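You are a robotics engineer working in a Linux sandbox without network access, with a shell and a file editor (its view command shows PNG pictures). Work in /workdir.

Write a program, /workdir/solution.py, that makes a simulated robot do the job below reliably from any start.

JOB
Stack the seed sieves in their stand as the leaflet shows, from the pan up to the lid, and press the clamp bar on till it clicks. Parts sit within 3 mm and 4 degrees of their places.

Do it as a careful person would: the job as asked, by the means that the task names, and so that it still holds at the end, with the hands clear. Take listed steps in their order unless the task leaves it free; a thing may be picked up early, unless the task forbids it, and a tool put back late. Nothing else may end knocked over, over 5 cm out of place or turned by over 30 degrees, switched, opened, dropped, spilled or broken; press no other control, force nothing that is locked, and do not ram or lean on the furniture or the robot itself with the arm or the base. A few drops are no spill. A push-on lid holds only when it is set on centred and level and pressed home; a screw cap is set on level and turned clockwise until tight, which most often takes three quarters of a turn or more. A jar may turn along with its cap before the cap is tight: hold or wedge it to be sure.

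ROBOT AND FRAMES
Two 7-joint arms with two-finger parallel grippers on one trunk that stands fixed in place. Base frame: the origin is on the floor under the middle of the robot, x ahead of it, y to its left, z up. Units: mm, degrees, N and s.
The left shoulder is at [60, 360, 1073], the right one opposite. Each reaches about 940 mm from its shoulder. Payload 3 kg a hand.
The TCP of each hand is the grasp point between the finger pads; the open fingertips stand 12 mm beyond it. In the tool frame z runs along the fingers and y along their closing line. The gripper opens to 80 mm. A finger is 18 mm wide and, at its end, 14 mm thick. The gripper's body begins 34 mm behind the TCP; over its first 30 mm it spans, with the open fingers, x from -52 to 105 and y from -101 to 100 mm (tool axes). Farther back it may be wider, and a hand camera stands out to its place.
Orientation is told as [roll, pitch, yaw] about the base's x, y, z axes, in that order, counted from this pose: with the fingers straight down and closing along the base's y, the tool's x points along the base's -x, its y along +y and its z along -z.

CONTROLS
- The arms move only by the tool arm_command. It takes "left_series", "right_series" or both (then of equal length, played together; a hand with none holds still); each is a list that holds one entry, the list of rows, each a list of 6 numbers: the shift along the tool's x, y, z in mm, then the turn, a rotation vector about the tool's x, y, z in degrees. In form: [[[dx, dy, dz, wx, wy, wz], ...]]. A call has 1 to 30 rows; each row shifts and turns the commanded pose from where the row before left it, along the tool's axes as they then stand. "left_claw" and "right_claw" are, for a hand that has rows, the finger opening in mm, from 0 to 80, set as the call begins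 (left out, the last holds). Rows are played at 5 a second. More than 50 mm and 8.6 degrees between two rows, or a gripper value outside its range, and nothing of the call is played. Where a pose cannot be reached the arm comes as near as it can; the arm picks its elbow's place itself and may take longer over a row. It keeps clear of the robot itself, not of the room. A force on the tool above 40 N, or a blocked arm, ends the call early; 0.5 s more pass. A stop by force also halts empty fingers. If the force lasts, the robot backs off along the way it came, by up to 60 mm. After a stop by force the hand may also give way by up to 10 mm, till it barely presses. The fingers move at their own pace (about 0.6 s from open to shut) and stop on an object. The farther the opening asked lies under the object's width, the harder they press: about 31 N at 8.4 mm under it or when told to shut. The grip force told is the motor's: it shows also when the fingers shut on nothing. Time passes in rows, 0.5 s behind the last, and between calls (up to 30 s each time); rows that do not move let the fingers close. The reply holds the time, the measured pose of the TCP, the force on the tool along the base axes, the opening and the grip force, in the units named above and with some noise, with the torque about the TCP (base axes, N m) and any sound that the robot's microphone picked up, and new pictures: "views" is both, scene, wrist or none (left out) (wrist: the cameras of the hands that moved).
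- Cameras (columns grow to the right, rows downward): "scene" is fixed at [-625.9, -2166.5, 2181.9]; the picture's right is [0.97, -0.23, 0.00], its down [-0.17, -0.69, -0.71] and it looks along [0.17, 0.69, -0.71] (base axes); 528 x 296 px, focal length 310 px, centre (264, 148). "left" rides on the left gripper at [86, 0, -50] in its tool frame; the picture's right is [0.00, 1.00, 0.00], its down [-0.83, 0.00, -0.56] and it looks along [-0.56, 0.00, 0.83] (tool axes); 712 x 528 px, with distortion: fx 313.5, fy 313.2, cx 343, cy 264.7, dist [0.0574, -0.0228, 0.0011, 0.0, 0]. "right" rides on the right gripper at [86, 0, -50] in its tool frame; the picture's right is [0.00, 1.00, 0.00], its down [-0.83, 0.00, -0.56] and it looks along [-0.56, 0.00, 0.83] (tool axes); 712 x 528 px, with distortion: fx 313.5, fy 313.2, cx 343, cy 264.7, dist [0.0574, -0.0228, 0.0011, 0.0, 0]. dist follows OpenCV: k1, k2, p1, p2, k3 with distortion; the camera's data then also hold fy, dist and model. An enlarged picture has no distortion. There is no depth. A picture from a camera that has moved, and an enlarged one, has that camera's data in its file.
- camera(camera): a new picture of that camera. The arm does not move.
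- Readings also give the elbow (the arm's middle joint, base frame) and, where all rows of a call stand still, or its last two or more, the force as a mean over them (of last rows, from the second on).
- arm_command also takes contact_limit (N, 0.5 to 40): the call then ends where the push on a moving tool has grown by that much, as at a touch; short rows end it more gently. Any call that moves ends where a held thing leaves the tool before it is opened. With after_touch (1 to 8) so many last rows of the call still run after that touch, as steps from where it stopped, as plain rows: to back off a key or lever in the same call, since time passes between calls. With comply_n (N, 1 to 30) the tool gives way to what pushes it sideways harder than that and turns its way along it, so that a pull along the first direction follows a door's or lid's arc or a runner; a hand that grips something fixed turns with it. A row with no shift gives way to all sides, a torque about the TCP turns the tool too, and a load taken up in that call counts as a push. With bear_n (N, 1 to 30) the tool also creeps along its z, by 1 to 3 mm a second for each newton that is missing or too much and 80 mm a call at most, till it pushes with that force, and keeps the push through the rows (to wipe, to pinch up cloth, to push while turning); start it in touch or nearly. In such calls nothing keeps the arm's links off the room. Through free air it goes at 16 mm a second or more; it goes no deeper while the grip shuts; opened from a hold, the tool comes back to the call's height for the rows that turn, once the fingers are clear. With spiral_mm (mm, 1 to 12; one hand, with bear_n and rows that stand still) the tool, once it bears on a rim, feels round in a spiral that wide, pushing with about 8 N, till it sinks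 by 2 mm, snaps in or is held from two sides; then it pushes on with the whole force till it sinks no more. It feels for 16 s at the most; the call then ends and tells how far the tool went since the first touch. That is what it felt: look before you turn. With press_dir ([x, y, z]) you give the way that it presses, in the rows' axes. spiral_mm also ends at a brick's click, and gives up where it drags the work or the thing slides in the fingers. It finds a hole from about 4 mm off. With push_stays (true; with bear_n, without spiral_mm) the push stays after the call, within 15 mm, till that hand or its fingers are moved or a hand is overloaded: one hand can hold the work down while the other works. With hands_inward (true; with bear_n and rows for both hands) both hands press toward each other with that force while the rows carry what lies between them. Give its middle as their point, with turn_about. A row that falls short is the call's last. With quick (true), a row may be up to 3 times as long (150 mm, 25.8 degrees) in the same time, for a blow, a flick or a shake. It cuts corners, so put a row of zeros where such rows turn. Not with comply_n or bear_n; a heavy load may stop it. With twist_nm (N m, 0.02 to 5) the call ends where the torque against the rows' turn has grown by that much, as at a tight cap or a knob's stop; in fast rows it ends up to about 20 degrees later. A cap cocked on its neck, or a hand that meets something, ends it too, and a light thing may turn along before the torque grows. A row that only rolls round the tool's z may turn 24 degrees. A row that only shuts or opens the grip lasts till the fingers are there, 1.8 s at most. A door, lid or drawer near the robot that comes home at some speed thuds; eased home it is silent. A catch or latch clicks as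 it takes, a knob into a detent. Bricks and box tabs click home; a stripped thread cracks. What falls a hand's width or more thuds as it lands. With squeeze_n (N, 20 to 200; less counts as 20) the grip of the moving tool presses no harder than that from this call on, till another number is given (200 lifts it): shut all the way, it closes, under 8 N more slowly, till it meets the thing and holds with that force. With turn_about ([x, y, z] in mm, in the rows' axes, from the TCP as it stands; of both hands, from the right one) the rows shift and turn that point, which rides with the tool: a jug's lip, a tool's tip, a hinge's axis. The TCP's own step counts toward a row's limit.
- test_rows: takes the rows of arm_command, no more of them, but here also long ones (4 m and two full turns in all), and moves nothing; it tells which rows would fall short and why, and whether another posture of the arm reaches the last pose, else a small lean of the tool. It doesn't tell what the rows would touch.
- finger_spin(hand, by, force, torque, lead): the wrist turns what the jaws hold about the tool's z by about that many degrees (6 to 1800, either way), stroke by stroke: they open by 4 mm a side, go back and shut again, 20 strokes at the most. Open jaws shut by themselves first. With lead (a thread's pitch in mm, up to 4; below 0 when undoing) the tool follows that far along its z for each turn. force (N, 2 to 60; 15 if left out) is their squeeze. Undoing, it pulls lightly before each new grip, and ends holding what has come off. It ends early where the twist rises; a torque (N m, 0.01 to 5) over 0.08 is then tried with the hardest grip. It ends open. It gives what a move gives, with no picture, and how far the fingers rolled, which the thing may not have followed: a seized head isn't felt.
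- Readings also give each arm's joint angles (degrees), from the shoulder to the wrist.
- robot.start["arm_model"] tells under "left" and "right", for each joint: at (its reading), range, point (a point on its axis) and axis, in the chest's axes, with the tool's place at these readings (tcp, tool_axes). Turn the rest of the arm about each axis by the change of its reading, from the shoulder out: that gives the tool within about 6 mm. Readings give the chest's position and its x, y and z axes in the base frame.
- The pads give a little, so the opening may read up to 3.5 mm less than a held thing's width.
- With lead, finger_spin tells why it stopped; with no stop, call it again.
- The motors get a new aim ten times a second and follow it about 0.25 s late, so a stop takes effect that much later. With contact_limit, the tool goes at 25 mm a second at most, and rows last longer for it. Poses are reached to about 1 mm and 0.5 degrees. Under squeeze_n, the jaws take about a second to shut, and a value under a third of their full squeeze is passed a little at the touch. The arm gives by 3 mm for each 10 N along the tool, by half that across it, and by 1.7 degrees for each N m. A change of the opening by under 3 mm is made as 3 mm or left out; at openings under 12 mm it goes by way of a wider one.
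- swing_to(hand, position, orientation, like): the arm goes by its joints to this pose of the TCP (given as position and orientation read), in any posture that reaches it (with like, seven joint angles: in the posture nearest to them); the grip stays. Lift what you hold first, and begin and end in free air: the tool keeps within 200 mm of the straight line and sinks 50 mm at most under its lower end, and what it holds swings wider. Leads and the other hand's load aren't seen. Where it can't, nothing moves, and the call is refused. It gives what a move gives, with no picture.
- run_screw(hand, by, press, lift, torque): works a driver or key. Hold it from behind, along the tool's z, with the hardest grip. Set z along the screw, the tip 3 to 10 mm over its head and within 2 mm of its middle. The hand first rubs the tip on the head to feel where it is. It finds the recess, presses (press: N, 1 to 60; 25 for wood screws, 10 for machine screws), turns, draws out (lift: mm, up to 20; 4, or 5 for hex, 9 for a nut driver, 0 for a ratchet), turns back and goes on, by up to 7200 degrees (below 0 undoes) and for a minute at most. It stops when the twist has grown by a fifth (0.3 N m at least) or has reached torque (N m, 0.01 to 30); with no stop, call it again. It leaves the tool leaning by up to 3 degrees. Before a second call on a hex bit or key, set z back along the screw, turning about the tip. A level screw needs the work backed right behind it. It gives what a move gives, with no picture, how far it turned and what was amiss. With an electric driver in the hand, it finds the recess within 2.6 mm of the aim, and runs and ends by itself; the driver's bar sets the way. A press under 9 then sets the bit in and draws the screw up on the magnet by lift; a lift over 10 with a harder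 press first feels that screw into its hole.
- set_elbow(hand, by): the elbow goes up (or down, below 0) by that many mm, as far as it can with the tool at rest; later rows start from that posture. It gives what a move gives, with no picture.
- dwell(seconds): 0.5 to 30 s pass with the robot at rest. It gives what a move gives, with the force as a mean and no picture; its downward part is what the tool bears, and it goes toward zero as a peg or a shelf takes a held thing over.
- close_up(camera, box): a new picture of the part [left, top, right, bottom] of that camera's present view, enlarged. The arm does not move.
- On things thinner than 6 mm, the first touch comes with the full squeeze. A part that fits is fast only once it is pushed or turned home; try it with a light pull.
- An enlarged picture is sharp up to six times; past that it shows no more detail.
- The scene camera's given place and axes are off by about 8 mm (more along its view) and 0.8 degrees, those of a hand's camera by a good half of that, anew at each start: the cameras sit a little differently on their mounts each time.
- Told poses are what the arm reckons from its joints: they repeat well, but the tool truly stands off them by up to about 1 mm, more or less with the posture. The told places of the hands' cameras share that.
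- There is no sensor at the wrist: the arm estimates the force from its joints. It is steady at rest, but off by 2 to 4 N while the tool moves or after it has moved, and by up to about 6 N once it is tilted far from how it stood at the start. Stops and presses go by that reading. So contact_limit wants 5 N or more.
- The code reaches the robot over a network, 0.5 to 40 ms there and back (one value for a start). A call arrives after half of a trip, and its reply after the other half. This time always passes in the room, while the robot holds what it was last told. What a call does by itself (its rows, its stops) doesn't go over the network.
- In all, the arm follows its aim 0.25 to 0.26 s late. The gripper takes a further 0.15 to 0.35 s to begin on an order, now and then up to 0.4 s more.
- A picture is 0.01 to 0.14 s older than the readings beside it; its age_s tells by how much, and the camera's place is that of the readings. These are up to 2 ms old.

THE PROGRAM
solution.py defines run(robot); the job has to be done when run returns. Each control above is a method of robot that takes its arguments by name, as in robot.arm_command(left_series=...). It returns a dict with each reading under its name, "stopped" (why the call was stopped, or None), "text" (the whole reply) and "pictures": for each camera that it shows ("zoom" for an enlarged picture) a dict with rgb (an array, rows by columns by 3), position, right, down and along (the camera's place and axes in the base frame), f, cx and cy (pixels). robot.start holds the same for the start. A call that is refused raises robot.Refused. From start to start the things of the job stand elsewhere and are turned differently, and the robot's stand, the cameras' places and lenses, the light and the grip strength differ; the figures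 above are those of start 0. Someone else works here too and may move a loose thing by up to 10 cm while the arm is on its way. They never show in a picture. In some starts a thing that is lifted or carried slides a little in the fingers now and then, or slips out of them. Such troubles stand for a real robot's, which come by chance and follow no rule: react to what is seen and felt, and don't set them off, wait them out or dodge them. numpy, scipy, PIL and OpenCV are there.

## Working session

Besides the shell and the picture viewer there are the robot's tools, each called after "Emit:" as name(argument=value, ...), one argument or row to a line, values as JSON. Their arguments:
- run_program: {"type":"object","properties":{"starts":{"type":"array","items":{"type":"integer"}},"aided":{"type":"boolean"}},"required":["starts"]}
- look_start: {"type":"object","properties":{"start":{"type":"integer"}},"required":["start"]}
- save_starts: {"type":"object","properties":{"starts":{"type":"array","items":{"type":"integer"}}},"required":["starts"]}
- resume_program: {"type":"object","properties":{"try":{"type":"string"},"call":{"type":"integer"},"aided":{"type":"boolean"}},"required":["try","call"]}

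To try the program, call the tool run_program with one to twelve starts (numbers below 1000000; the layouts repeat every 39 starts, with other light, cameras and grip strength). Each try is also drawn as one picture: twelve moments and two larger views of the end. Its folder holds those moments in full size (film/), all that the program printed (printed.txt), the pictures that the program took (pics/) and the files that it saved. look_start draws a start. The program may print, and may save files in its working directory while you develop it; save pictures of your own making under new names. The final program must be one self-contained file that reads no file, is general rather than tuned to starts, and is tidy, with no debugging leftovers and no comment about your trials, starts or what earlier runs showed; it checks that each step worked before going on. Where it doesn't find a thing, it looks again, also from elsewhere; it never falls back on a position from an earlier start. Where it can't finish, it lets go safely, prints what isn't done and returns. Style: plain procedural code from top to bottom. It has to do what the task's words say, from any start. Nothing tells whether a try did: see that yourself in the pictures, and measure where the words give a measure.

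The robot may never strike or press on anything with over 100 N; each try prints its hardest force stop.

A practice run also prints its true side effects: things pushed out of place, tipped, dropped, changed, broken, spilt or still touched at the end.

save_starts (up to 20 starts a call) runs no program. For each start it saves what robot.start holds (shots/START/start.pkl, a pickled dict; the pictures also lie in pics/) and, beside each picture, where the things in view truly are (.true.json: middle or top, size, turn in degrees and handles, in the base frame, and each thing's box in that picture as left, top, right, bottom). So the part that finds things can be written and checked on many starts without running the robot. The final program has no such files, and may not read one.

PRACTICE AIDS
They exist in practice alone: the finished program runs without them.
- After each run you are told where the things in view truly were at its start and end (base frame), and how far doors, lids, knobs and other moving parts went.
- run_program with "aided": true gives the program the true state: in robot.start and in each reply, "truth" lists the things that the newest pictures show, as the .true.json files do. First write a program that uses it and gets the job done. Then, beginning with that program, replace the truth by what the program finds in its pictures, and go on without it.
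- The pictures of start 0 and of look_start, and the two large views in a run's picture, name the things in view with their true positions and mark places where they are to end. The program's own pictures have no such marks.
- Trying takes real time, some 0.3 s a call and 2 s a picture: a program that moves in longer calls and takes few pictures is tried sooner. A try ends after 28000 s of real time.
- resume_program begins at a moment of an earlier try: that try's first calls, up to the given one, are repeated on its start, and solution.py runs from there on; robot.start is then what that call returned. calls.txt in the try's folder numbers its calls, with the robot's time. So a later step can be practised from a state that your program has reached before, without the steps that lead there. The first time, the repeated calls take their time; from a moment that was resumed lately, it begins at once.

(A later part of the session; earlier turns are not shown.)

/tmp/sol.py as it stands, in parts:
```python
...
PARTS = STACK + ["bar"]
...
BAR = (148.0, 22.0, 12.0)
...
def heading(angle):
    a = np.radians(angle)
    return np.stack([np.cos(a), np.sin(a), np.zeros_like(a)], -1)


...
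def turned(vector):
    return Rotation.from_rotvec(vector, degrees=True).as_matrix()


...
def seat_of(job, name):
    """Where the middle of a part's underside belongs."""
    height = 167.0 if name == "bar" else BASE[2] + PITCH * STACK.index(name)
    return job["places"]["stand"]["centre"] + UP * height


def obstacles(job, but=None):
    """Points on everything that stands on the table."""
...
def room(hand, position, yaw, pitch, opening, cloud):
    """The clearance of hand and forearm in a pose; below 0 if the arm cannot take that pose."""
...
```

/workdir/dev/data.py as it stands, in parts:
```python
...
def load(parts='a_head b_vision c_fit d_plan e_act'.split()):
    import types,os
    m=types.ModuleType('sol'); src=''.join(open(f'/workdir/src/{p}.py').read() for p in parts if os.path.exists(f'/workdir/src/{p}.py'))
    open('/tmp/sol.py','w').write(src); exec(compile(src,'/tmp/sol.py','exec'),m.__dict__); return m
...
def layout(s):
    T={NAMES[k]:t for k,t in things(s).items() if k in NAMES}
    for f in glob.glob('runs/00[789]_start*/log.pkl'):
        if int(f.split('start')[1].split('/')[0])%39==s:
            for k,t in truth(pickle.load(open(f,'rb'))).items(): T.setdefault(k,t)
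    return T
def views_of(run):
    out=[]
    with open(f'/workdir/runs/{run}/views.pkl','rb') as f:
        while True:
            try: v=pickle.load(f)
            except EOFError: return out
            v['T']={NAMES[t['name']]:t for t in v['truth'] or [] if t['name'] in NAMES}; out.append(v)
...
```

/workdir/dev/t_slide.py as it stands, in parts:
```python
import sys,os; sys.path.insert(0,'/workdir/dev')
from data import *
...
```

```bash
cd /workdir && ls runs/013_start31 runs/013_start31/film; cut -c1-260 runs/013_start31/calls.txt | sed -n 1,70p
```

```text
runs/013_start31:
calls.txt
film
film.png
log.txt
pics
printed.txt
solution.py

runs/013_start31/film:
00_0s.png
01_6s.png
02_21s.png
03_27s.png
04_34s.png
05_51s.png
06_58s.png
07_73s.png
08_81s.png
09_90s.png
10_102s.png
11_108s.png
1 3.0 s arm_command
2 3.0 s camera
3 5.6 s arm_command
4 8.2 s arm_command
5 9.3 s arm_command
6 11.5 s arm_command
7 13.2 s arm_command
8 13.3 s camera
9 14.6 s arm_command
10 14.7 s camera
11 21.3 s arm_command
12 23.6 s arm_command
13 26.0 s arm_command
14 27.1 s arm_command
15 28.8 s arm_command
16 30.6 s arm_command
17 30.6 s camera
18 32.0 s arm_command
19 32.0 s camera
20 33.8 s arm_command
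21 36.7 s arm_command
22 37.8 s arm_command
23 40.3 s arm_command
24 41.3 s arm_command
25 41.3 s camera
26 44.6 s arm_command
27 44.7 s camera
28 51.3 s arm_command
29 52.6 s arm_command
30 55.0 s arm_command
31 56.0 s arm_command
32 57.8 s arm_command
33 59.5 s arm_command
34 59.5 s camera
35 60.9 s arm_command
36 61.0 s camera
37 67.6 s arm_command
38 69.5 s arm_command
39 72.2 s arm_command
40 73.3 s arm_command
41 77.1 s arm_command
42 80.8 s arm_command
43 80.8 s camera
44 81.6 s arm_command
45 81.6 s camera
46 82.4 s arm_command
47 83.6 s arm_command
48 89.5 s arm_command
49 91.3 s arm_command
50 93.0 s arm_command
51 93.1 s camera
52 94.5 s arm_command
53 94.5 s camera
54 96.8 s arm_command
55 97.6 s arm_command
56 98.3 s arm_command
57 100.7 s arm_command
58 100.7 s camera
59 101.7 s arm_command
60 101.7 s camera
61 102.5 s arm_command
62 103.4 s arm_command
63 104.8 s arm_command
64 105.9 s arm_command
65 106.0 s camera
66 107.7 s arm_command
```

View /workdir/runs/013_start31/film.png

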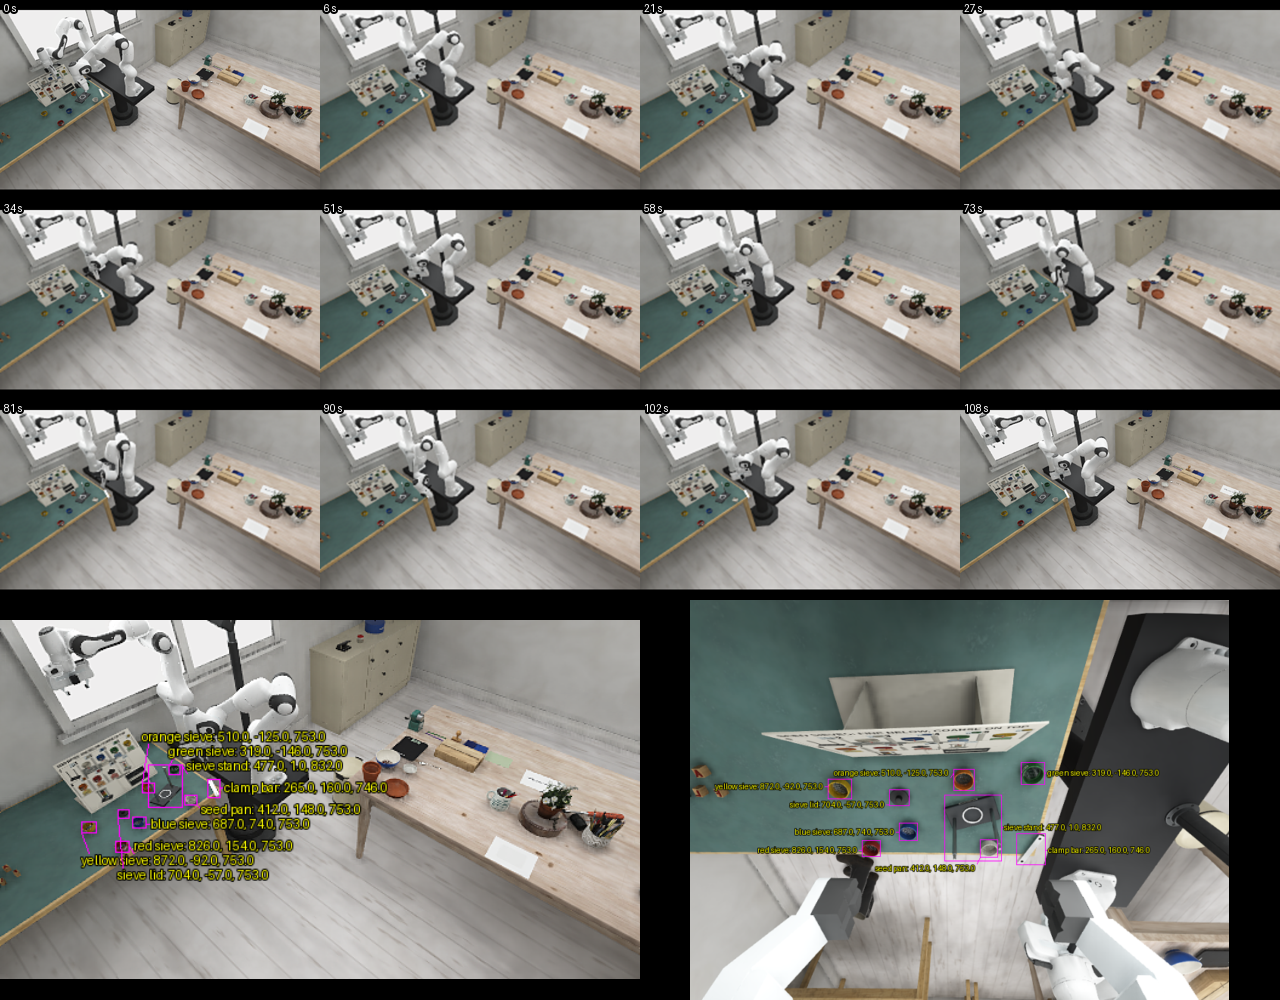

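```bash
cd /workdir && cat > dev/t_barmap.py <<'EOF'
import sys,time; sys.path.insert(0,'/workdir/dev')
from data import *
S=load(); np.set_printoptions(precision=0,suppress=True,linewidth=200)
def mk(s,upto):
    T=layout(s)
    P={k:dict(centre=np.array(t['centre'][:2]+[740.]),yaw=t['yaw'] if k in('bar','stand','leaflet') else None) for k,t in T.items()}
    job=dict(places=P,front=90,hand='right')
    for n in S.PARTS[:S.PARTS.index(upto)]: P[n]=dict(centre=S.seat_of(job,n),yaw=None)
    return job
for s in map(int,sys.argv[1:]):
  for upto in ('pan','bar'):
    job=mk(s,upto)
    if 'bar' not in job['places']: continue
    b=job['places']['bar']; cloud=S.obstacles(job,'bar'); y=(b['yaw']+90)%180-90; u=S.heading(y)
    print(s,upto,b['centre'],y,'stand',job['places']['stand']['centre'],job['places']['stand']['yaw'])
    print('   grip  ',*[f"{a}:%d%s/%d"%max((round(S.room(h,b['centre']+u*a+S.UP*(14+abs(p)/10),yy,p,45,cloud)),h[0],p) for h in S.SIDE for yy in (y,y+180) for p in range(-30,46,5)) for a in (-62,-40,-20,0,20,40,62)])
    for sg in (1,-1):
        low=cloud[cloud[:,2]<770]
        def lee(c): 
            out=np.abs((low-c)@S.turned(S.UP*y))[:,:2]-np.array(S.BAR[:2])/2; return out.max(1).min()
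        print('   push',sg,*[f"{d}:%d%s/%d/%d(l{lee(b['centre']+sg*u*d):.0f})"%max((round(S.room(h,b['centre']+sg*u*(d-92)+S.UP*16,y+yy,p,0,cloud)),h[0],yy,p) for h in S.SIDE for yy in range(0,360,15) for p in (-24,-12,0,12,24)) for d in range(0,200,30)])
EOF
python3 dev/t_barmap.py 3 11 19 28 34 9 22 5
```

```text
3 pan [ 423. -148.  740.] 19.0 stand [306.  -7. 740.] -87.0
   grip   -62:0r/45 -40:0r/45 -20:0r/45 0:0r/45 20:0r/45 40:5r/30 62:12r/20
   push 1 0:0r/345/24(l15) 30:3r/270/0(l8) 60:7r/270/0(l-9) 90:19r/30/24(l-9) 120:29r/30/24(l-10) 150:27l/210/0(l-10) 180:13r/345/12(l-10)
   push -1 0:12r/345/0(l15) 30:25l/225/12(l9) 60:27r/30/24(l3) 90:21r/30/24(l3) 120:10r/90/24(l3) 150:6r/270/0(l3) 180:0r/345/24(l3)
3 bar [ 423. -148.  740.] 19.0 stand [306.  -7. 740.] -87.0
   grip   -62:0r/45 -40:0r/45 -20:0r/45 0:0r/45 20:0r/45 40:7r/45 62:16r/45
   push 1 0:0r/345/24(l15) 30:3r/270/0(l27) 60:7r/270/0(l36) 90:19r/30/24(l44) 120:29r/30/24(l56) 150:43l/270/0(l62) 180:50l/270/0(l74)
   push -1 0:50l/270/0(l15) 30:46l/255/0(l9) 60:30r/30/24(l3) 90:21r/30/24(l3) 120:10r/90/24(l3) 150:6r/270/0(l3) 180:0r/345/24(l3)
11 pan [ 509. -194.  740.] 15.0 stand [489. -91. 740.] 2.0
   grip   -62:0r/45 -40:0r/45 -20:0r/40 0:0r/45 20:0r/45 40:0r/45 62:0r/45
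   push 1 0:3r/270/-24(l17) 30:2r/270/0(l21) 60:5r/270/0(l14) 90:14r/270/0(l-3) 120:13l/270/12(l-8) 150:12l/285/12(l-8) 180:14l/255/12(l-8)
   push -1 0:12r/270/24(l17) 30:11l/240/12(l8) 60:13l/270/12(l-0) 90:14r/270/0(l-4) 120:9r/270/0(l-9) 150:2r/270/0(l-11) 180:0r/345/24(l-11)
11 bar [ 509. -194.  740.] 15.0 stand [489. -91. 740.] 2.0
   grip   -62:0r/45 -40:0r/45 -20:0r/40 0:0r/45 20:0r/45 40:0r/45 62:0r/45
   push 1 0:2r/60/0(l17) 30:2r/270/0(l21) 60:0r/345/24(l29) 90:4l/240/12(l29) 120:8l/225/12(l29) 150:12l/240/12(l29) 180:14l/255/12(l32)
   push -1 0:13r/270/24(l17) 30:11l/240/12(l8) 60:9l/225/12(l-0) 90:7l/240/12(l-4) 120:0r/345/24(l-9) 150:2r/270/0(l-11) 180:0r/345/24(l-11)
19 pan [ 455. -113.  740.] 16.0 stand [527.   9. 740.] 167.0
   grip   -62:12l/20 -40:11l/20 -20:12l/35 0:2r/45 20:0r/45 40:0r/45 62:3r/20
   push 1 0:9r/330/24(l33) 30:28r/330/0(l21) 60:22r/60/0(l10) 90:20r/300/0(l6) 120:19r/285/0(l3) 150:26l/240/12(l-9) 180:22l/255/24(l-9)
   push -1 0:24l/255/24(l33) 30:28l/240/12(l4) 60:19r/285/0(l-10) 90:22r/300/0(l-10) 120:23r/60/0(l-11) 150:27r/315/0(l-11) 180:11r/345/0(l-11)
19 bar [ 455. -113.  740.] 16.0 stand [527.   9. 740.] 167.0
   grip   -62:22r/45 -40:23l/45 -20:14r/45 0:2r/45 20:0r/45 40:0r/45 62:0r/45
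   push 1 0:44r/345/0(l33) 30:31r/90/0(l21) 60:22r/60/0(l10) 90:15r/45/0(l6) 120:19r/285/0(l6) 150:15l/210/12(l6) 180:13l/210/24(l6)
   push -1 0:13l/210/24(l33) 30:13l/285/12(l34) 60:18r/285/0(l34) 90:18r/45/0(l34) 120:24r/60/0(l42) 150:27r/315/0(l72) 180:47r/345/0(l102)
28 pan [ 476. -160.  740.] 5.0 stand [532. -33. 740.] 167.0
   grip   -62:0r/45 -40:0r/45 -20:0r/45 0:0r/45 20:0r/45 40:0r/45 62:0r/45
   push 1 0:20r/300/0(l41) 30:17r/60/24(l40) 60:16r/90/24(l40) 90:22r/60/24(l40) 120:21l/270/12(l38) 150:23l/270/12(l8) 180:18r/300/0(l-8)
   push -1 0:18r/300/0(l41) 30:24l/270/12(l39) 60:22r/75/24(l39) 90:23r/60/24(l39) 120:16r/90/24(l39) 150:17r/60/24(l39) 180:18r/300/0(l39)
28 bar [ 476. -160.  740.] 5.0 stand [532. -33. 740.] 167.0
   grip   -62:0r/45 -40:0r/45 -20:0r/45 0:0r/45 20:0r/45 40:0r/45 62:0r/45
   push 1 0:20r/300/0(l41) 30:17r/60/24(l40) 60:16r/60/24(l40) 90:14l/285/12(l40) 120:20l/285/12(l40) 150:15r/300/0(l40) 180:9r/300/12(l40)
   push -1 0:9r/285/24(l41) 30:17l/240/12(l39) 60:21l/285/12(l39) 90:16l/285/12(l39) 120:16r/60/24(l39) 150:17r/60/24(l39) 180:18r/300/0(l39)
34 pan [ 401. -137.  740.] 10.0 stand [572. -69. 740.] -93.0
   grip   -62:27r/45 -40:25r/45 -20:11r/45 0:0r/45 20:0r/45 40:2r/20 62:5r/15
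   push 1 0:18r/45/24(l41) 30:20r/45/24(l14) 60:39r/315/0(l-9) 90:31r/315/0(l-11) 120:27r/300/0(l-11) 150:28l/225/0(l-11) 180:16r/315/0(l-11)
   push -1 0:15r/195/0(l41) 30:25r/300/0(l60) 60:27r/300/0(l60) 90:28r/315/0(l60) 120:39r/315/0(l60) 150:23r/345/0(l60) 180:18r/45/24(l89)
34 bar [ 401. -137.  740.] 10.0 stand [572. -69. 740.] -93.0
   grip   -62:27r/45 -40:25r/45 -20:11r/45 0:0r/45 20:0r/45 40:2r/20 62:5r/15
   push 1 0:18r/45/24(l41) 30:20r/45/24(l14) 60:39r/315/0(l-9) 90:31r/315/0(l-11) 120:27r/300/0(l-11) 150:24l/240/24(l-11) 180:16l/30/-12(l-11)
   push -1 0:14r/15/0(l41) 30:25l/240/24(l60) 60:25r/300/0(l60) 90:28r/315/0(l60) 120:39r/315/0(l60) 150:23r/345/0(l60) 180:18r/45/24(l89)
9 pan [ 518. -229.  740.] -10.0 stand [ 556. -125.  740.] 169.0
   grip   -62:5r/0 -40:4r/35 -20:2r/10 0:1r/45 20:0r/45 40:0r/45 62:0r/45
   push 1 0:24r/45/0(l49) 30:23r/315/0(l49) 60:27r/315/0(l49) 90:26r/315/0(l44) 120:18r/315/0(l44) 150:26r/300/0(l44) 180:26r/300/0(l44)
   push -1 0:24r/300/0(l49) 30:26r/300/0(l22) 60:18r/315/0(l3) 90:25r/315/0(l-2) 120:28r/315/0(l-2) 150:23r/315/0(l-2) 180:23r/45/0(l-2)
9 bar [ 518. -229.  740.] -10.0 stand [ 556. -125.  740.] 169.0
   grip   -62:7r/35 -40:4r/35 -20:1r/45 0:1r/45 20:0r/45 40:0r/45 62:0r/45
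   push 1 0:24r/45/0(l49) 30:21r/45/0(l49) 60:18r/45/0(l49) 90:16r/300/24(l49) 120:18r/315/0(l49) 150:13r/90/12(l47) 180:12r/285/24(l47)
   push -1 0:11r/300/24(l49) 30:11r/90/12(l49) 60:18r/315/0(l49) 90:16r/300/24(l50) 120:18r/45/0(l50) 150:21r/45/0(l51) 180:23r/45/0(l51)
22 pan [ 499. -142.  740.] 3.0 stand [556.   6. 740.] -16.0
   grip   -62:0r/45 -40:0r/45 -20:0r/45 0:3r/40 20:8r/35 40:12r/30 62:16r/25
   push 1 0:20r/60/24(l47) 30:23r/75/24(l53) 60:31r/45/24(l57) 90:35l/270/12(l28) 120:38l/270/12(l1) 150:40l/270/12(l-11) 180:39l/240/24(l-11)
   push -1 0:40l/240/24(l47) 30:39l/270/12(l41) 60:39l/270/12(l37) 90:36l/270/12(l37) 120:31r/45/24(l37) 150:24r/75/24(l37) 180:20r/75/24(l37)
22 bar [ 499. -142.  740.] 3.0 stand [556.   6. 740.] -16.0
   grip   -62:0r/45 -40:0r/45 -20:0r/45 0:3r/40 20:8r/35 40:12r/30 62:15r/40
   push 1 0:25r/45/24(l47) 30:28r/45/24(l53) 60:31r/45/24(l57) 90:35l/270/12(l62) 120:35l/285/12(l62) 150:33l/240/12(l62) 180:39l/240/24(l62)
   push -1 0:40l/240/24(l47) 30:34l/240/12(l41) 60:36l/285/12(l37) 90:36l/270/12(l37) 120:31r/45/24(l37) 150:28r/45/24(l37) 180:26r/45/24(l37)
5 pan [ 651. -140.  740.] 16.0 stand [505.  19. 740.] 175.0
   grip   -62:0r/45 -40:0r/45 -20:0r/45 0:0r/40 20:0r/35 40:0r/30 62:0r/30
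   push 1 0:16l/270/0(l35) 30:16l/270/0(l40) 60:20r/285/0(l45) 90:27l/270/0(l41) 120:28r/285/0(l11) 150:32r/45/24(l-10) 180:30r/285/0(l-10)
   push -1 0:30r/285/0(l35) 30:35r/45/24(l24) 60:29r/285/0(l11) 90:26l/270/0(l10) 120:21l/270/0(l10) 150:16l/270/0(l10) 180:17l/255/0(l8)
5 bar [ 651. -140.  740.] 16.0 stand [505.  19. 740.] 175.0
   grip   -62:0r/45 -40:0r/45 -20:0r/45 0:0r/40 20:0r/35 40:0r/30 62:0r/30
   push 1 0:16l/270/0(l35) 30:16l/270/0(l40) 60:20r/285/0(l45) 90:27l/270/0(l49) 120:28r/285/0(l53) 150:32r/45/24(l58) 180:30r/285/12(l63)
   push -1 0:30r/285/12(l35) 30:35r/45/24(l30) 60:29r/285/0(l28) 90:26l/270/0(l23) 120:21l/270/0(l17) 150:16l/270/0(l12) 180:17l/255/0(l8)
```

```bash
cd /workdir && grep -B7 "!! fit_part" runs/011_start83/log.txt | cut -c1-260 | tail -22; echo; grep -B6 "does not click" runs/011_start80/log.txt | cut -c1-240;  echo; grep -h "bear_n" runs/011*/log.txt | sed 's/press_dir=([^)]*)//' | cut -c1-200; grep "PLAN" runs/011_start86/log.txt | cut -c1-150 | awk 'NR%2==0'
```

```text
 469.2    fit bar [651.6 -140.5 739.5] moved [0.1 0.1 0.1] yaw 16.02 tilt [-0.0 -0.0] q 0.90 err[0.6 0.5 -0.5] true yaw 16.0 tilt 0
 469.2 inspect bar {centre=[651.6 -140.5 740.0] yaw=16.02} [3.5 8.7 6.0 -0.3 0.0 0.0]
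 469.2 PLAN bar {merit=26.09 hand=right take=-73.98 pitch=-14.00 opening=50.00 start=[659.0 -166.4 756.0] end=[647.1 -125.1 756.0] spot=[641.6 -105.9 740.0]} 0.21
 469.2       #223 r 1 {contact_limit=9.00} -> [658.7 -166.2 781.4] [-0.2 -14.2 -74.0] F [1.3 -0.2 1.4] w 50.50   elbow (285 -209 1255)
 471.6       #224 r 1 {contact_limit=9.00} -> [659.0 -166.7 755.9] [-0.2 -14.2 -74.0] F [-0.1 0.0 0.5] w 50.50   elbow (294 -204 1239)
 473.2       #225 r 1 {contact_limit=9.00} -> [653.1 -145.7 756.2] [-0.1 -13.7 -74.0] F [0.6 0.5 -0.2] w 50.50 stopped in row 1 (right hand): the force on the tool changed by as much as was asked; the   elbow (290 -198 1239)
 474.9       #226 r 1 {contact_limit=9.00} -> [647.9 -127.9 755.9] [0.1 -14.2 -74.1] F [0.6 -0.2 0.0] w 50.50 stopped in row 1 (right hand): the force on the tool changed by as much as was asked; the   elbow (285 -190 1237)
 476.6 !! fit_part something is in the hand's way

 602.9    aim [582.0 -50.3 907.0] err[1.0 -1.3 167.0] true yaw -90.0 tilt 0 consensus err[0.9 -0.7 0.0] true yaw -90.0 tilt 0
 602.9       #310 r 1 {contact_limit=9.00} -> [582.4 -51.0 943.0] [-0.3 0.2 90.7] F [-1.0 0.7 0.0] w 21.40   elbow (172 -197 1333)
 603.8       #311 r 14 {contact_limit=6.00} -> [582.0 -50.2 936.5] [0.1 -0.1 90.6] F [-0.8 1.6 -0.1] w 21.40 stopped in row 6 (right hand): the force on the tool changed by as much as was asked; the   elbow (173 -194 1330)
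 605.6       #312 r 10 {contact_limit=6.00} -> [582.2 -50.3 923.9] [0.1 -0.2 90.4] F [-3.0 1.8 3.5] w 21.40   elbow (176 -188 1325)
 608.1 touch_down left -2.18
 608.1       #313 r 8 {bear_n=30.00 press_dir=(0.00 -0.00 1.00)} -> [583.0 -49.8 922.8] [-0.1 -0.5 90.1] F [-10.0 -1.6 27.2] w 21.40   elbow (177 -187 1324)
 610.2 !! fit_part it does not click

 655.6       #317 r 8 {bear_n=30.00 } -> [797.6 -87.9 921.0] [-0.4 1.0 167.6] F [-4.9 -3.7 29.1] w 21.60  snap elbow (362 -290 1176)
 559.5       #281 r 8 {bear_n=30.00 } -> [524.8 -6.8 921.1] [-0.2 -0.3 0.1] F [-11.5 -5.9 28.1] w 21.60  snap elbow (208 -270 1350)
 591.0       #302 r 8 {bear_n=30.00 } -> [582.3 -49.8 923.2] [-0.3 -0.2 90.0] F [-7.6 -1.8 29.4] w 21.40   elbow (179 -193 1327)
 599.2       #307 r 8 {bear_n=30.00 } -> [582.3 -49.8 923.1] [-0.2 -0.3 90.4] F [-7.5 -1.8 28.6] w 21.40   elbow (178 -190 1326)
 608.1       #313 r 8 {bear_n=30.00 } -> [583.0 -49.8 922.8] [-0.1 -0.5 90.1] F [-10.0 -1.6 27.2] w 21.40   elbow (177 -187 1324)
 698.6       #355 l 8 {bear_n=30.00 } -> [581.5 -48.7 922.0] [0.6 -0.4 -90.3] F [-5.8 3.7 28.6] w 21.40   elbow (183 151 1292)
 712.8       #366 l 8 {bear_n=30.00 } -> [581.3 -48.2 920.4] [0.5 -0.5 -90.2] F [-4.9 3.8 27.4] w 21.40  snap elbow (180 148 1290)
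 420.9       #216 l 8 {bear_n=30.00 } -> [610.4 -64.8 920.6] [0.2 0.7 175.7] F [-8.6 7.7 28.0] w 21.60  snap elbow (276 235 1284)
 540.6       #259 r 8 {bear_n=30.00 } -> [505.2 19.4 921.0] [0.0 -0.2 -5.0] F [-11.1 -8.7 27.7] w 21.30  snap elbow (201 -257 1349)
 662.1       #315 l 8 {bear_n=30.00 } -> [440.6 76.9 921.6] [0.3 -0.2 -78.1] F [-8.0 6.0 27.9] w 21.60  snap elbow (130 303 1387)
 541.8       #261 r 8 {bear_n=30.00 } -> [587.2 -59.6 921.8] [0.0 -0.6 5.9] F [-10.6 -7.7 27.8] w 21.50  snap elbow (233 -284 1340)
 535.3       #259 r 8 {bear_n=30.00 } -> [555.5 -124.7 920.1] [-0.1 0.6 169.2] F [-11.9 -0.1 28.1] w 21.50  snap elbow (202 -315 1364)
 549.5       #274 l 8 {bear_n=30.00 } -> [620.7 10.4 920.4] [0.4 0.8 -175.5] F [-10.0 7.5 28.7] w 21.60  snap elbow (270 274 1308)
  48.5 PLAN pan {merit=13.40 hand=right pitch=0.00 take=40.00 put=39.40 spot=None} 0.19
  86.9 PLAN blue {merit=12.24 hand=right pitch=0.00 take=343.00 put=219.40 spot=None} 0.06
 111.0 PLAN blue {merit=12.25 hand=right pitch=0.00 take=457.00 put=333.40 spot=None} 0.06
 149.7 PLAN green {merit=12.24 hand=right pitch=0.00 take=483.00 put=321.40 spot=None} 0.07
 190.1 PLAN yellow {merit=16.65 hand=right pitch=20.00 take=192.00 put=152.00 spot=[420.0 90.0 740.0]} 0.32
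 228.1 PLAN yellow {merit=12.43 hand=right pitch=0.00 take=577.00 put=321.40 spot=None} 0.07
 277.1 PLAN orange {merit=11.11 hand=left pitch=0.00 take=411.00 put=336.40 spot=None} 0.06
 317.9 PLAN red {merit=16.54 hand=right pitch=10.00 take=288.00 put=348.00 spot=[420.0 60.0 740.0]} 0.55
 356.8 PLAN red {merit=12.51 hand=right pitch=0.00 take=151.00 put=216.40 spot=None} 0.07
 386.3 PLAN lid {merit=9.10 hand=left pitch=0.00 take=180.00 put=180.40 spot=None} 0.13
 424.4 PLAN bar {merit=13.39 hand=right take=-63.39 pitch=0.00 opening=50.00 start=[489.6 -202.6 756.0] end=[481.0 -185.7 756.0] spot=[472.1 -167.8 74
 475.6 PLAN bar {merit=13.50 hand=right pitch=0.00 take=26.78 put=6.09 spot=None} 0.01
 511.7 PLAN bar {merit=15.17 hand=right pitch=0.00 take=26.85 put=6.09 spot=None} 0.01
```

```bash
cd /workdir && for r in 78 79 82 83 85 86 87 88; do awk '/PLAN bar/{f=1} f' runs/011_start$r/log.txt | grep "aim\|fit bar\|touch_down\|bear_n" | tail -5 | sed 's/press_dir=([^)]*)//' | cut -c1-190; echo; done
```

```text
 650.3    fit bar [797.7 -87.6 936.4] moved [0.2 -0.0 0.0] yaw 167.62 tilt [-0.2 -0.3] q 0.69 err[0.7 -0.6 1.4] true yaw 168.0 tilt 1
 650.3    aim [796.3 -87.8 907.0] err[-0.7 -0.8 167.0] true yaw -12.0 tilt 0 consensus err[0.2 -0.6 0.0] true yaw -12.0 tilt 0
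 655.6 touch_down left 6.80
 655.6       #317 r 8 {bear_n=30.00 } -> [797.6 -87.9 921.0] [-0.4 1.0 167.6] F [-4.9 -3.7 29.1] w 21.60  snap elbow (362 -290 1176)
 660.9    fit bar [797.7 -87.8 907.4] moved [0.5 -0.2 0.4] yaw 167.52 tilt [0.1 0.2] q 0.63 err[0.7 -0.8 0.4] true yaw 168.0 tilt 0

 555.2    fit bar [522.4 -7.2 936.0] moved [-1.7 -0.2 0.5] yaw -0.29 tilt [-0.3 -0.2] q 0.71 err[-1.6 -0.2 0.0] true yaw 180.0 tilt 0
 555.2    aim [525.6 -7.3 907.0] err[0.6 -0.3 167.0] true yaw -180.0 tilt 0 consensus err[-0.5 -0.0 0.0] true yaw -180.0 tilt 0
 559.5 touch_down left -2.89
 559.5       #281 r 8 {bear_n=30.00 } -> [524.8 -6.8 921.1] [-0.2 -0.3 0.1] F [-11.5 -5.9 28.1] w 21.60  snap elbow (208 -270 1350)
 564.5    fit bar [525.8 -7.2 906.8] moved [1.3 -0.2 -0.2] yaw 0.28 tilt [0.0 0.2] q 0.70 err[0.8 -0.2 -0.2] true yaw 180.0 tilt 0

 416.6    fit bar [609.9 -65.2 935.5] moved [-0.3 -0.1 -0.5] yaw 175.94 tilt [-0.3 -0.1] q 0.60 err[-0.1 -0.2 0.5] true yaw -4.0 tilt 1
 416.6    aim [609.9 -65.1 907.0] err[-0.1 -0.1 167.0] true yaw 175.0 tilt 0 consensus err[-0.2 -0.1 0.0] true yaw 175.0 tilt 0
 420.9 touch_down left -2.88
 420.9       #216 l 8 {bear_n=30.00 } -> [610.4 -64.8 920.6] [0.2 0.7 175.7] F [-8.6 7.7 28.0] w 21.60  snap elbow (276 235 1284)
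 426.2    fit bar [610.2 -65.0 907.5] moved [0.5 0.2 0.5] yaw 175.56 tilt [-0.3 -0.0] q 0.62 err[0.2 0.0 0.5] true yaw -4.0 tilt 0

 534.8    fit bar [505.0 19.3 935.4] moved [0.1 0.3 -0.1] yaw -5.24 tilt [0.3 -0.0] q 0.78 err[-0.0 0.3 0.4] true yaw -5.0 tilt 1
 534.8    aim [505.9 20.0 907.0] err[0.9 1.0 167.0] true yaw 175.0 tilt 0 consensus err[0.4 0.5 0.0] true yaw 175.0 tilt 0
 540.6 touch_down left -2.60
 540.6       #259 r 8 {bear_n=30.00 } -> [505.2 19.4 921.0] [0.0 -0.2 -5.0] F [-11.1 -8.7 27.7] w 21.30  snap elbow (201 -257 1349)
 545.8    fit bar [505.5 19.4 906.3] moved [0.1 -0.1 -0.7] yaw 175.04 tilt [0.4 0.0] q 0.71 err[0.5 0.4 -0.7] true yaw -5.0 tilt 0

 657.3    fit bar [441.3 79.5 936.8] moved [-0.9 3.1 0.6] yaw -77.97 tilt [-0.1 0.7] q 0.46 err[0.3 2.5 -0.2] true yaw -78.0 tilt 0
 657.3    aim [441.2 76.6 907.0] err[1.2 -0.4 167.0] true yaw -78.0 tilt 0 consensus err[1.7 0.1 0.0] true yaw -78.0 tilt 0
 662.1 touch_down left -2.80
 662.1       #315 l 8 {bear_n=30.00 } -> [440.6 76.9 921.6] [0.3 -0.2 -78.1] F [-8.0 6.0 27.9] w 21.60  snap elbow (130 303 1387)
 667.3    fit bar [440.5 78.4 906.5] moved [-1.2 1.3 -0.5] yaw 101.58 tilt [1.0 1.0] q 0.59 err[0.5 1.4 -0.5] true yaw -78.0 tilt 0

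 536.8    fit bar [586.4 -60.3 935.6] moved [-0.0 -0.2 0.3] yaw 6.07 tilt [0.2 -0.1] q 0.77 err[0.4 -1.3 0.6] true yaw 6.0 tilt 0
 536.8    aim [588.0 -59.7 907.0] err[-0.0 -0.7 167.0] true yaw -174.0 tilt 0 consensus err[-0.8 -1.2 0.0] true yaw -174.0 tilt 0
 541.8 touch_down left -2.42
 541.8       #261 r 8 {bear_n=30.00 } -> [587.2 -59.6 921.8] [0.0 -0.6 5.9] F [-10.6 -7.7 27.8] w 21.50  snap elbow (233 -284 1340)
 546.9    fit bar [587.0 -59.8 908.3] moved [-0.2 0.3 1.3] yaw 6.09 tilt [0.4 -0.0] q 0.69 err[-1.0 -0.8 1.3] true yaw 6.0 tilt 0

 530.4    fit bar [557.5 -124.6 935.8] moved [-0.3 0.0 -0.6] yaw 168.87 tilt [-0.0 0.0] q 0.61 err[-1.5 0.4 -0.2] true yaw -11.0 tilt 0
 530.4    aim [556.3 -125.8 907.0] err[0.3 -0.8 167.0] true yaw 169.0 tilt 0 consensus err[1.6 -0.1 0.0] true yaw 169.0 tilt 0
 535.3 touch_down left 3.44
 535.3       #259 r 8 {bear_n=30.00 } -> [555.5 -124.7 920.1] [-0.1 0.6 169.2] F [-11.9 -0.1 28.1] w 21.50  snap elbow (202 -315 1364)
 540.6    fit bar [556.2 -124.6 907.7] moved [-1.4 0.5 0.7] yaw 169.03 tilt [-0.5 0.0] q 0.65 err[0.2 0.4 0.7] true yaw -11.0 tilt 0

 545.2    fit bar [621.4 10.0 936.0] moved [0.6 0.1 -0.1] yaw -175.08 tilt [0.1 -0.1] q 0.63 err[-0.6 -0.0 0.0] true yaw -175.0 tilt 0
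 545.2    aim [620.9 10.4 907.0] err[-0.1 0.4 167.0] true yaw -175.0 tilt 0 consensus err[-0.0 0.0 0.0] true yaw -175.0 tilt 0
 549.5 touch_down left -2.86
 549.5       #274 l 8 {bear_n=30.00 } -> [620.7 10.4 920.4] [0.4 0.8 -175.5] F [-10.0 7.5 28.7] w 21.60  snap elbow (270 274 1308)
 554.7    fit bar [620.3 9.9 906.1] moved [-0.7 -0.1 -0.9] yaw 4.92 tilt [0.3 0.7] q 0.59 err[-0.7 -0.1 -0.9] true yaw -176.0 tilt 0
```

```bash
cd /workdir && python3 - <<'EOF'
import sys,os; sys.path.insert(0,'dev')
from data import *
for run in sorted(os.listdir('runs')):
    if not run.startswith('011'): continue
    last={}
    for v in views_of(run):
        for n in ('leaflet','stand'):
            t=v['T'].get(n)
            if t:
                c=(t['centre'],t['yaw'])
                if n in last and (np.abs(np.subtract(c[0],last[n][0][0])).max()>1 or abs(c[1]-last[n][0][1])%360 in range(2,358)): print(run,n,last[n],'->',c,v['n'])
                last[n]=(c,v['n'])
EOF
grep -h "leaflet" runs/011*/log.txt | awk '{print $(NF-7),$(NF-6),$(NF-5),$4,$5,$6, $(NF-2)}' | uniq | head -40;  grep -A3 "bear_n" runs/011_start82/log.txt | cut -c1-170
```

```text
011_start86 leaflet (([566.0, -350.0, 873.0], -179.0), 94) -> ([566.0, -352.0, 873.0], -178.0) 118
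err[1.0 1.0 0.0] -45.0 740.0] yaw=93.00} -88.0
err[4.0 -2.0 0.0] -48.0 740.0] yaw=90.00} -88.0
err[1.0 1.0 0.0] -45.0 740.0] yaw=93.00} -88.0
err[7.0 0.0 0.0] -312.0 740.0] yaw=174.00} 172.0
err[4.0 0.0 0.0] -312.0 740.0] yaw=174.00} 172.0
err[4.0 0.0 0.0] -312.0 740.0] yaw=171.00} 172.0
err[-1.0 -4.0 0.0] -306.0 740.0] yaw=177.00} 176.0
err[-1.0 -1.0 0.0] -303.0 740.0] yaw=177.00} 176.0
err[-1.0 -4.0 0.0] -306.0 740.0] yaw=177.00} 176.0
err[-1.0 -2.0 0.0] -324.0 740.0] yaw=174.00} 175.0
err[-1.0 -5.0 0.0] -327.0 740.0] yaw=174.00} 175.0
err[-1.0 -2.0 0.0] -324.0 740.0] yaw=174.00} 175.0
err[-1.0 -5.0 0.0] -327.0 740.0] yaw=174.00} 175.0
err[-1.0 -2.0 0.0] -324.0 740.0] yaw=174.00} 175.0
err[-1.0 -5.0 0.0] -327.0 740.0] yaw=174.00} 175.0
err[-4.0 -5.0 0.0] -327.0 740.0] yaw=174.00} 175.0
err[2.0 -3.0 0.0] -384.0 740.0] yaw=171.00} 171.0
err[1.0 -1.0 0.0] -312.0 740.0] yaw=6.00} -174.0
err[1.0 -4.0 0.0] -315.0 740.0] yaw=6.00} -174.0
err[-2.0 -2.0 0.0] -336.0 740.0] yaw=6.00} -173.0
err[7.0 0.0 0.0] -297.0 740.0] yaw=0.00} 177.0
err[7.0 0.0 0.0] -297.0 740.0] yaw=177.00} 177.0
err[7.0 -3.0 0.0] -300.0 740.0] yaw=0.00} 177.0
err[4.0 -3.0 0.0] -300.0 740.0] yaw=177.00} 177.0
err[1.0 -4.0 0.0] -354.0 740.0] yaw=0.00} -179.0
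err[-2.0 -5.0 0.0] -357.0 740.0] yaw=3.00} -178.0
err[0.0 -2.0 0.0] -420.0 740.0] yaw=174.00} 176.0
err[-3.0 -2.0 0.0] -420.0 740.0] yaw=177.00} 176.0
err[3.0 -5.0 0.0] -318.0 740.0] yaw=0.00} -179.0
err[2.0 -1.0 0.0] -348.0 740.0] yaw=177.00} 178.0
err[2.0 -4.0 0.0] -351.0 740.0] yaw=177.00} 178.0
err[2.0 -1.0 0.0] -348.0 740.0] yaw=177.00} 178.0
 420.9       #216 l 8 {bear_n=30.00 press_dir=(-0.00 0.00 1.00)} -> [610.4 -64.8 920.6] [0.2 0.7 175.7] F [-8.6 7.7 28.0] w 21.60  snap elbow (276 235 1284)
 423.0       #217 l 1 {left_claw=45.00} -> [610.4 -64.7 920.6] [0.2 0.7 175.7] F [0.8 -0.3 1.1] w 44.50   elbow (275 236 1285)
 425.1       #218 l 3  -> [611.5 -64.9 971.3] [-0.2 0.4 175.2] F [0.0 -3.1 -1.2] w 44.50   elbow (265 242 1298)
 426.2       #219 picture left
```

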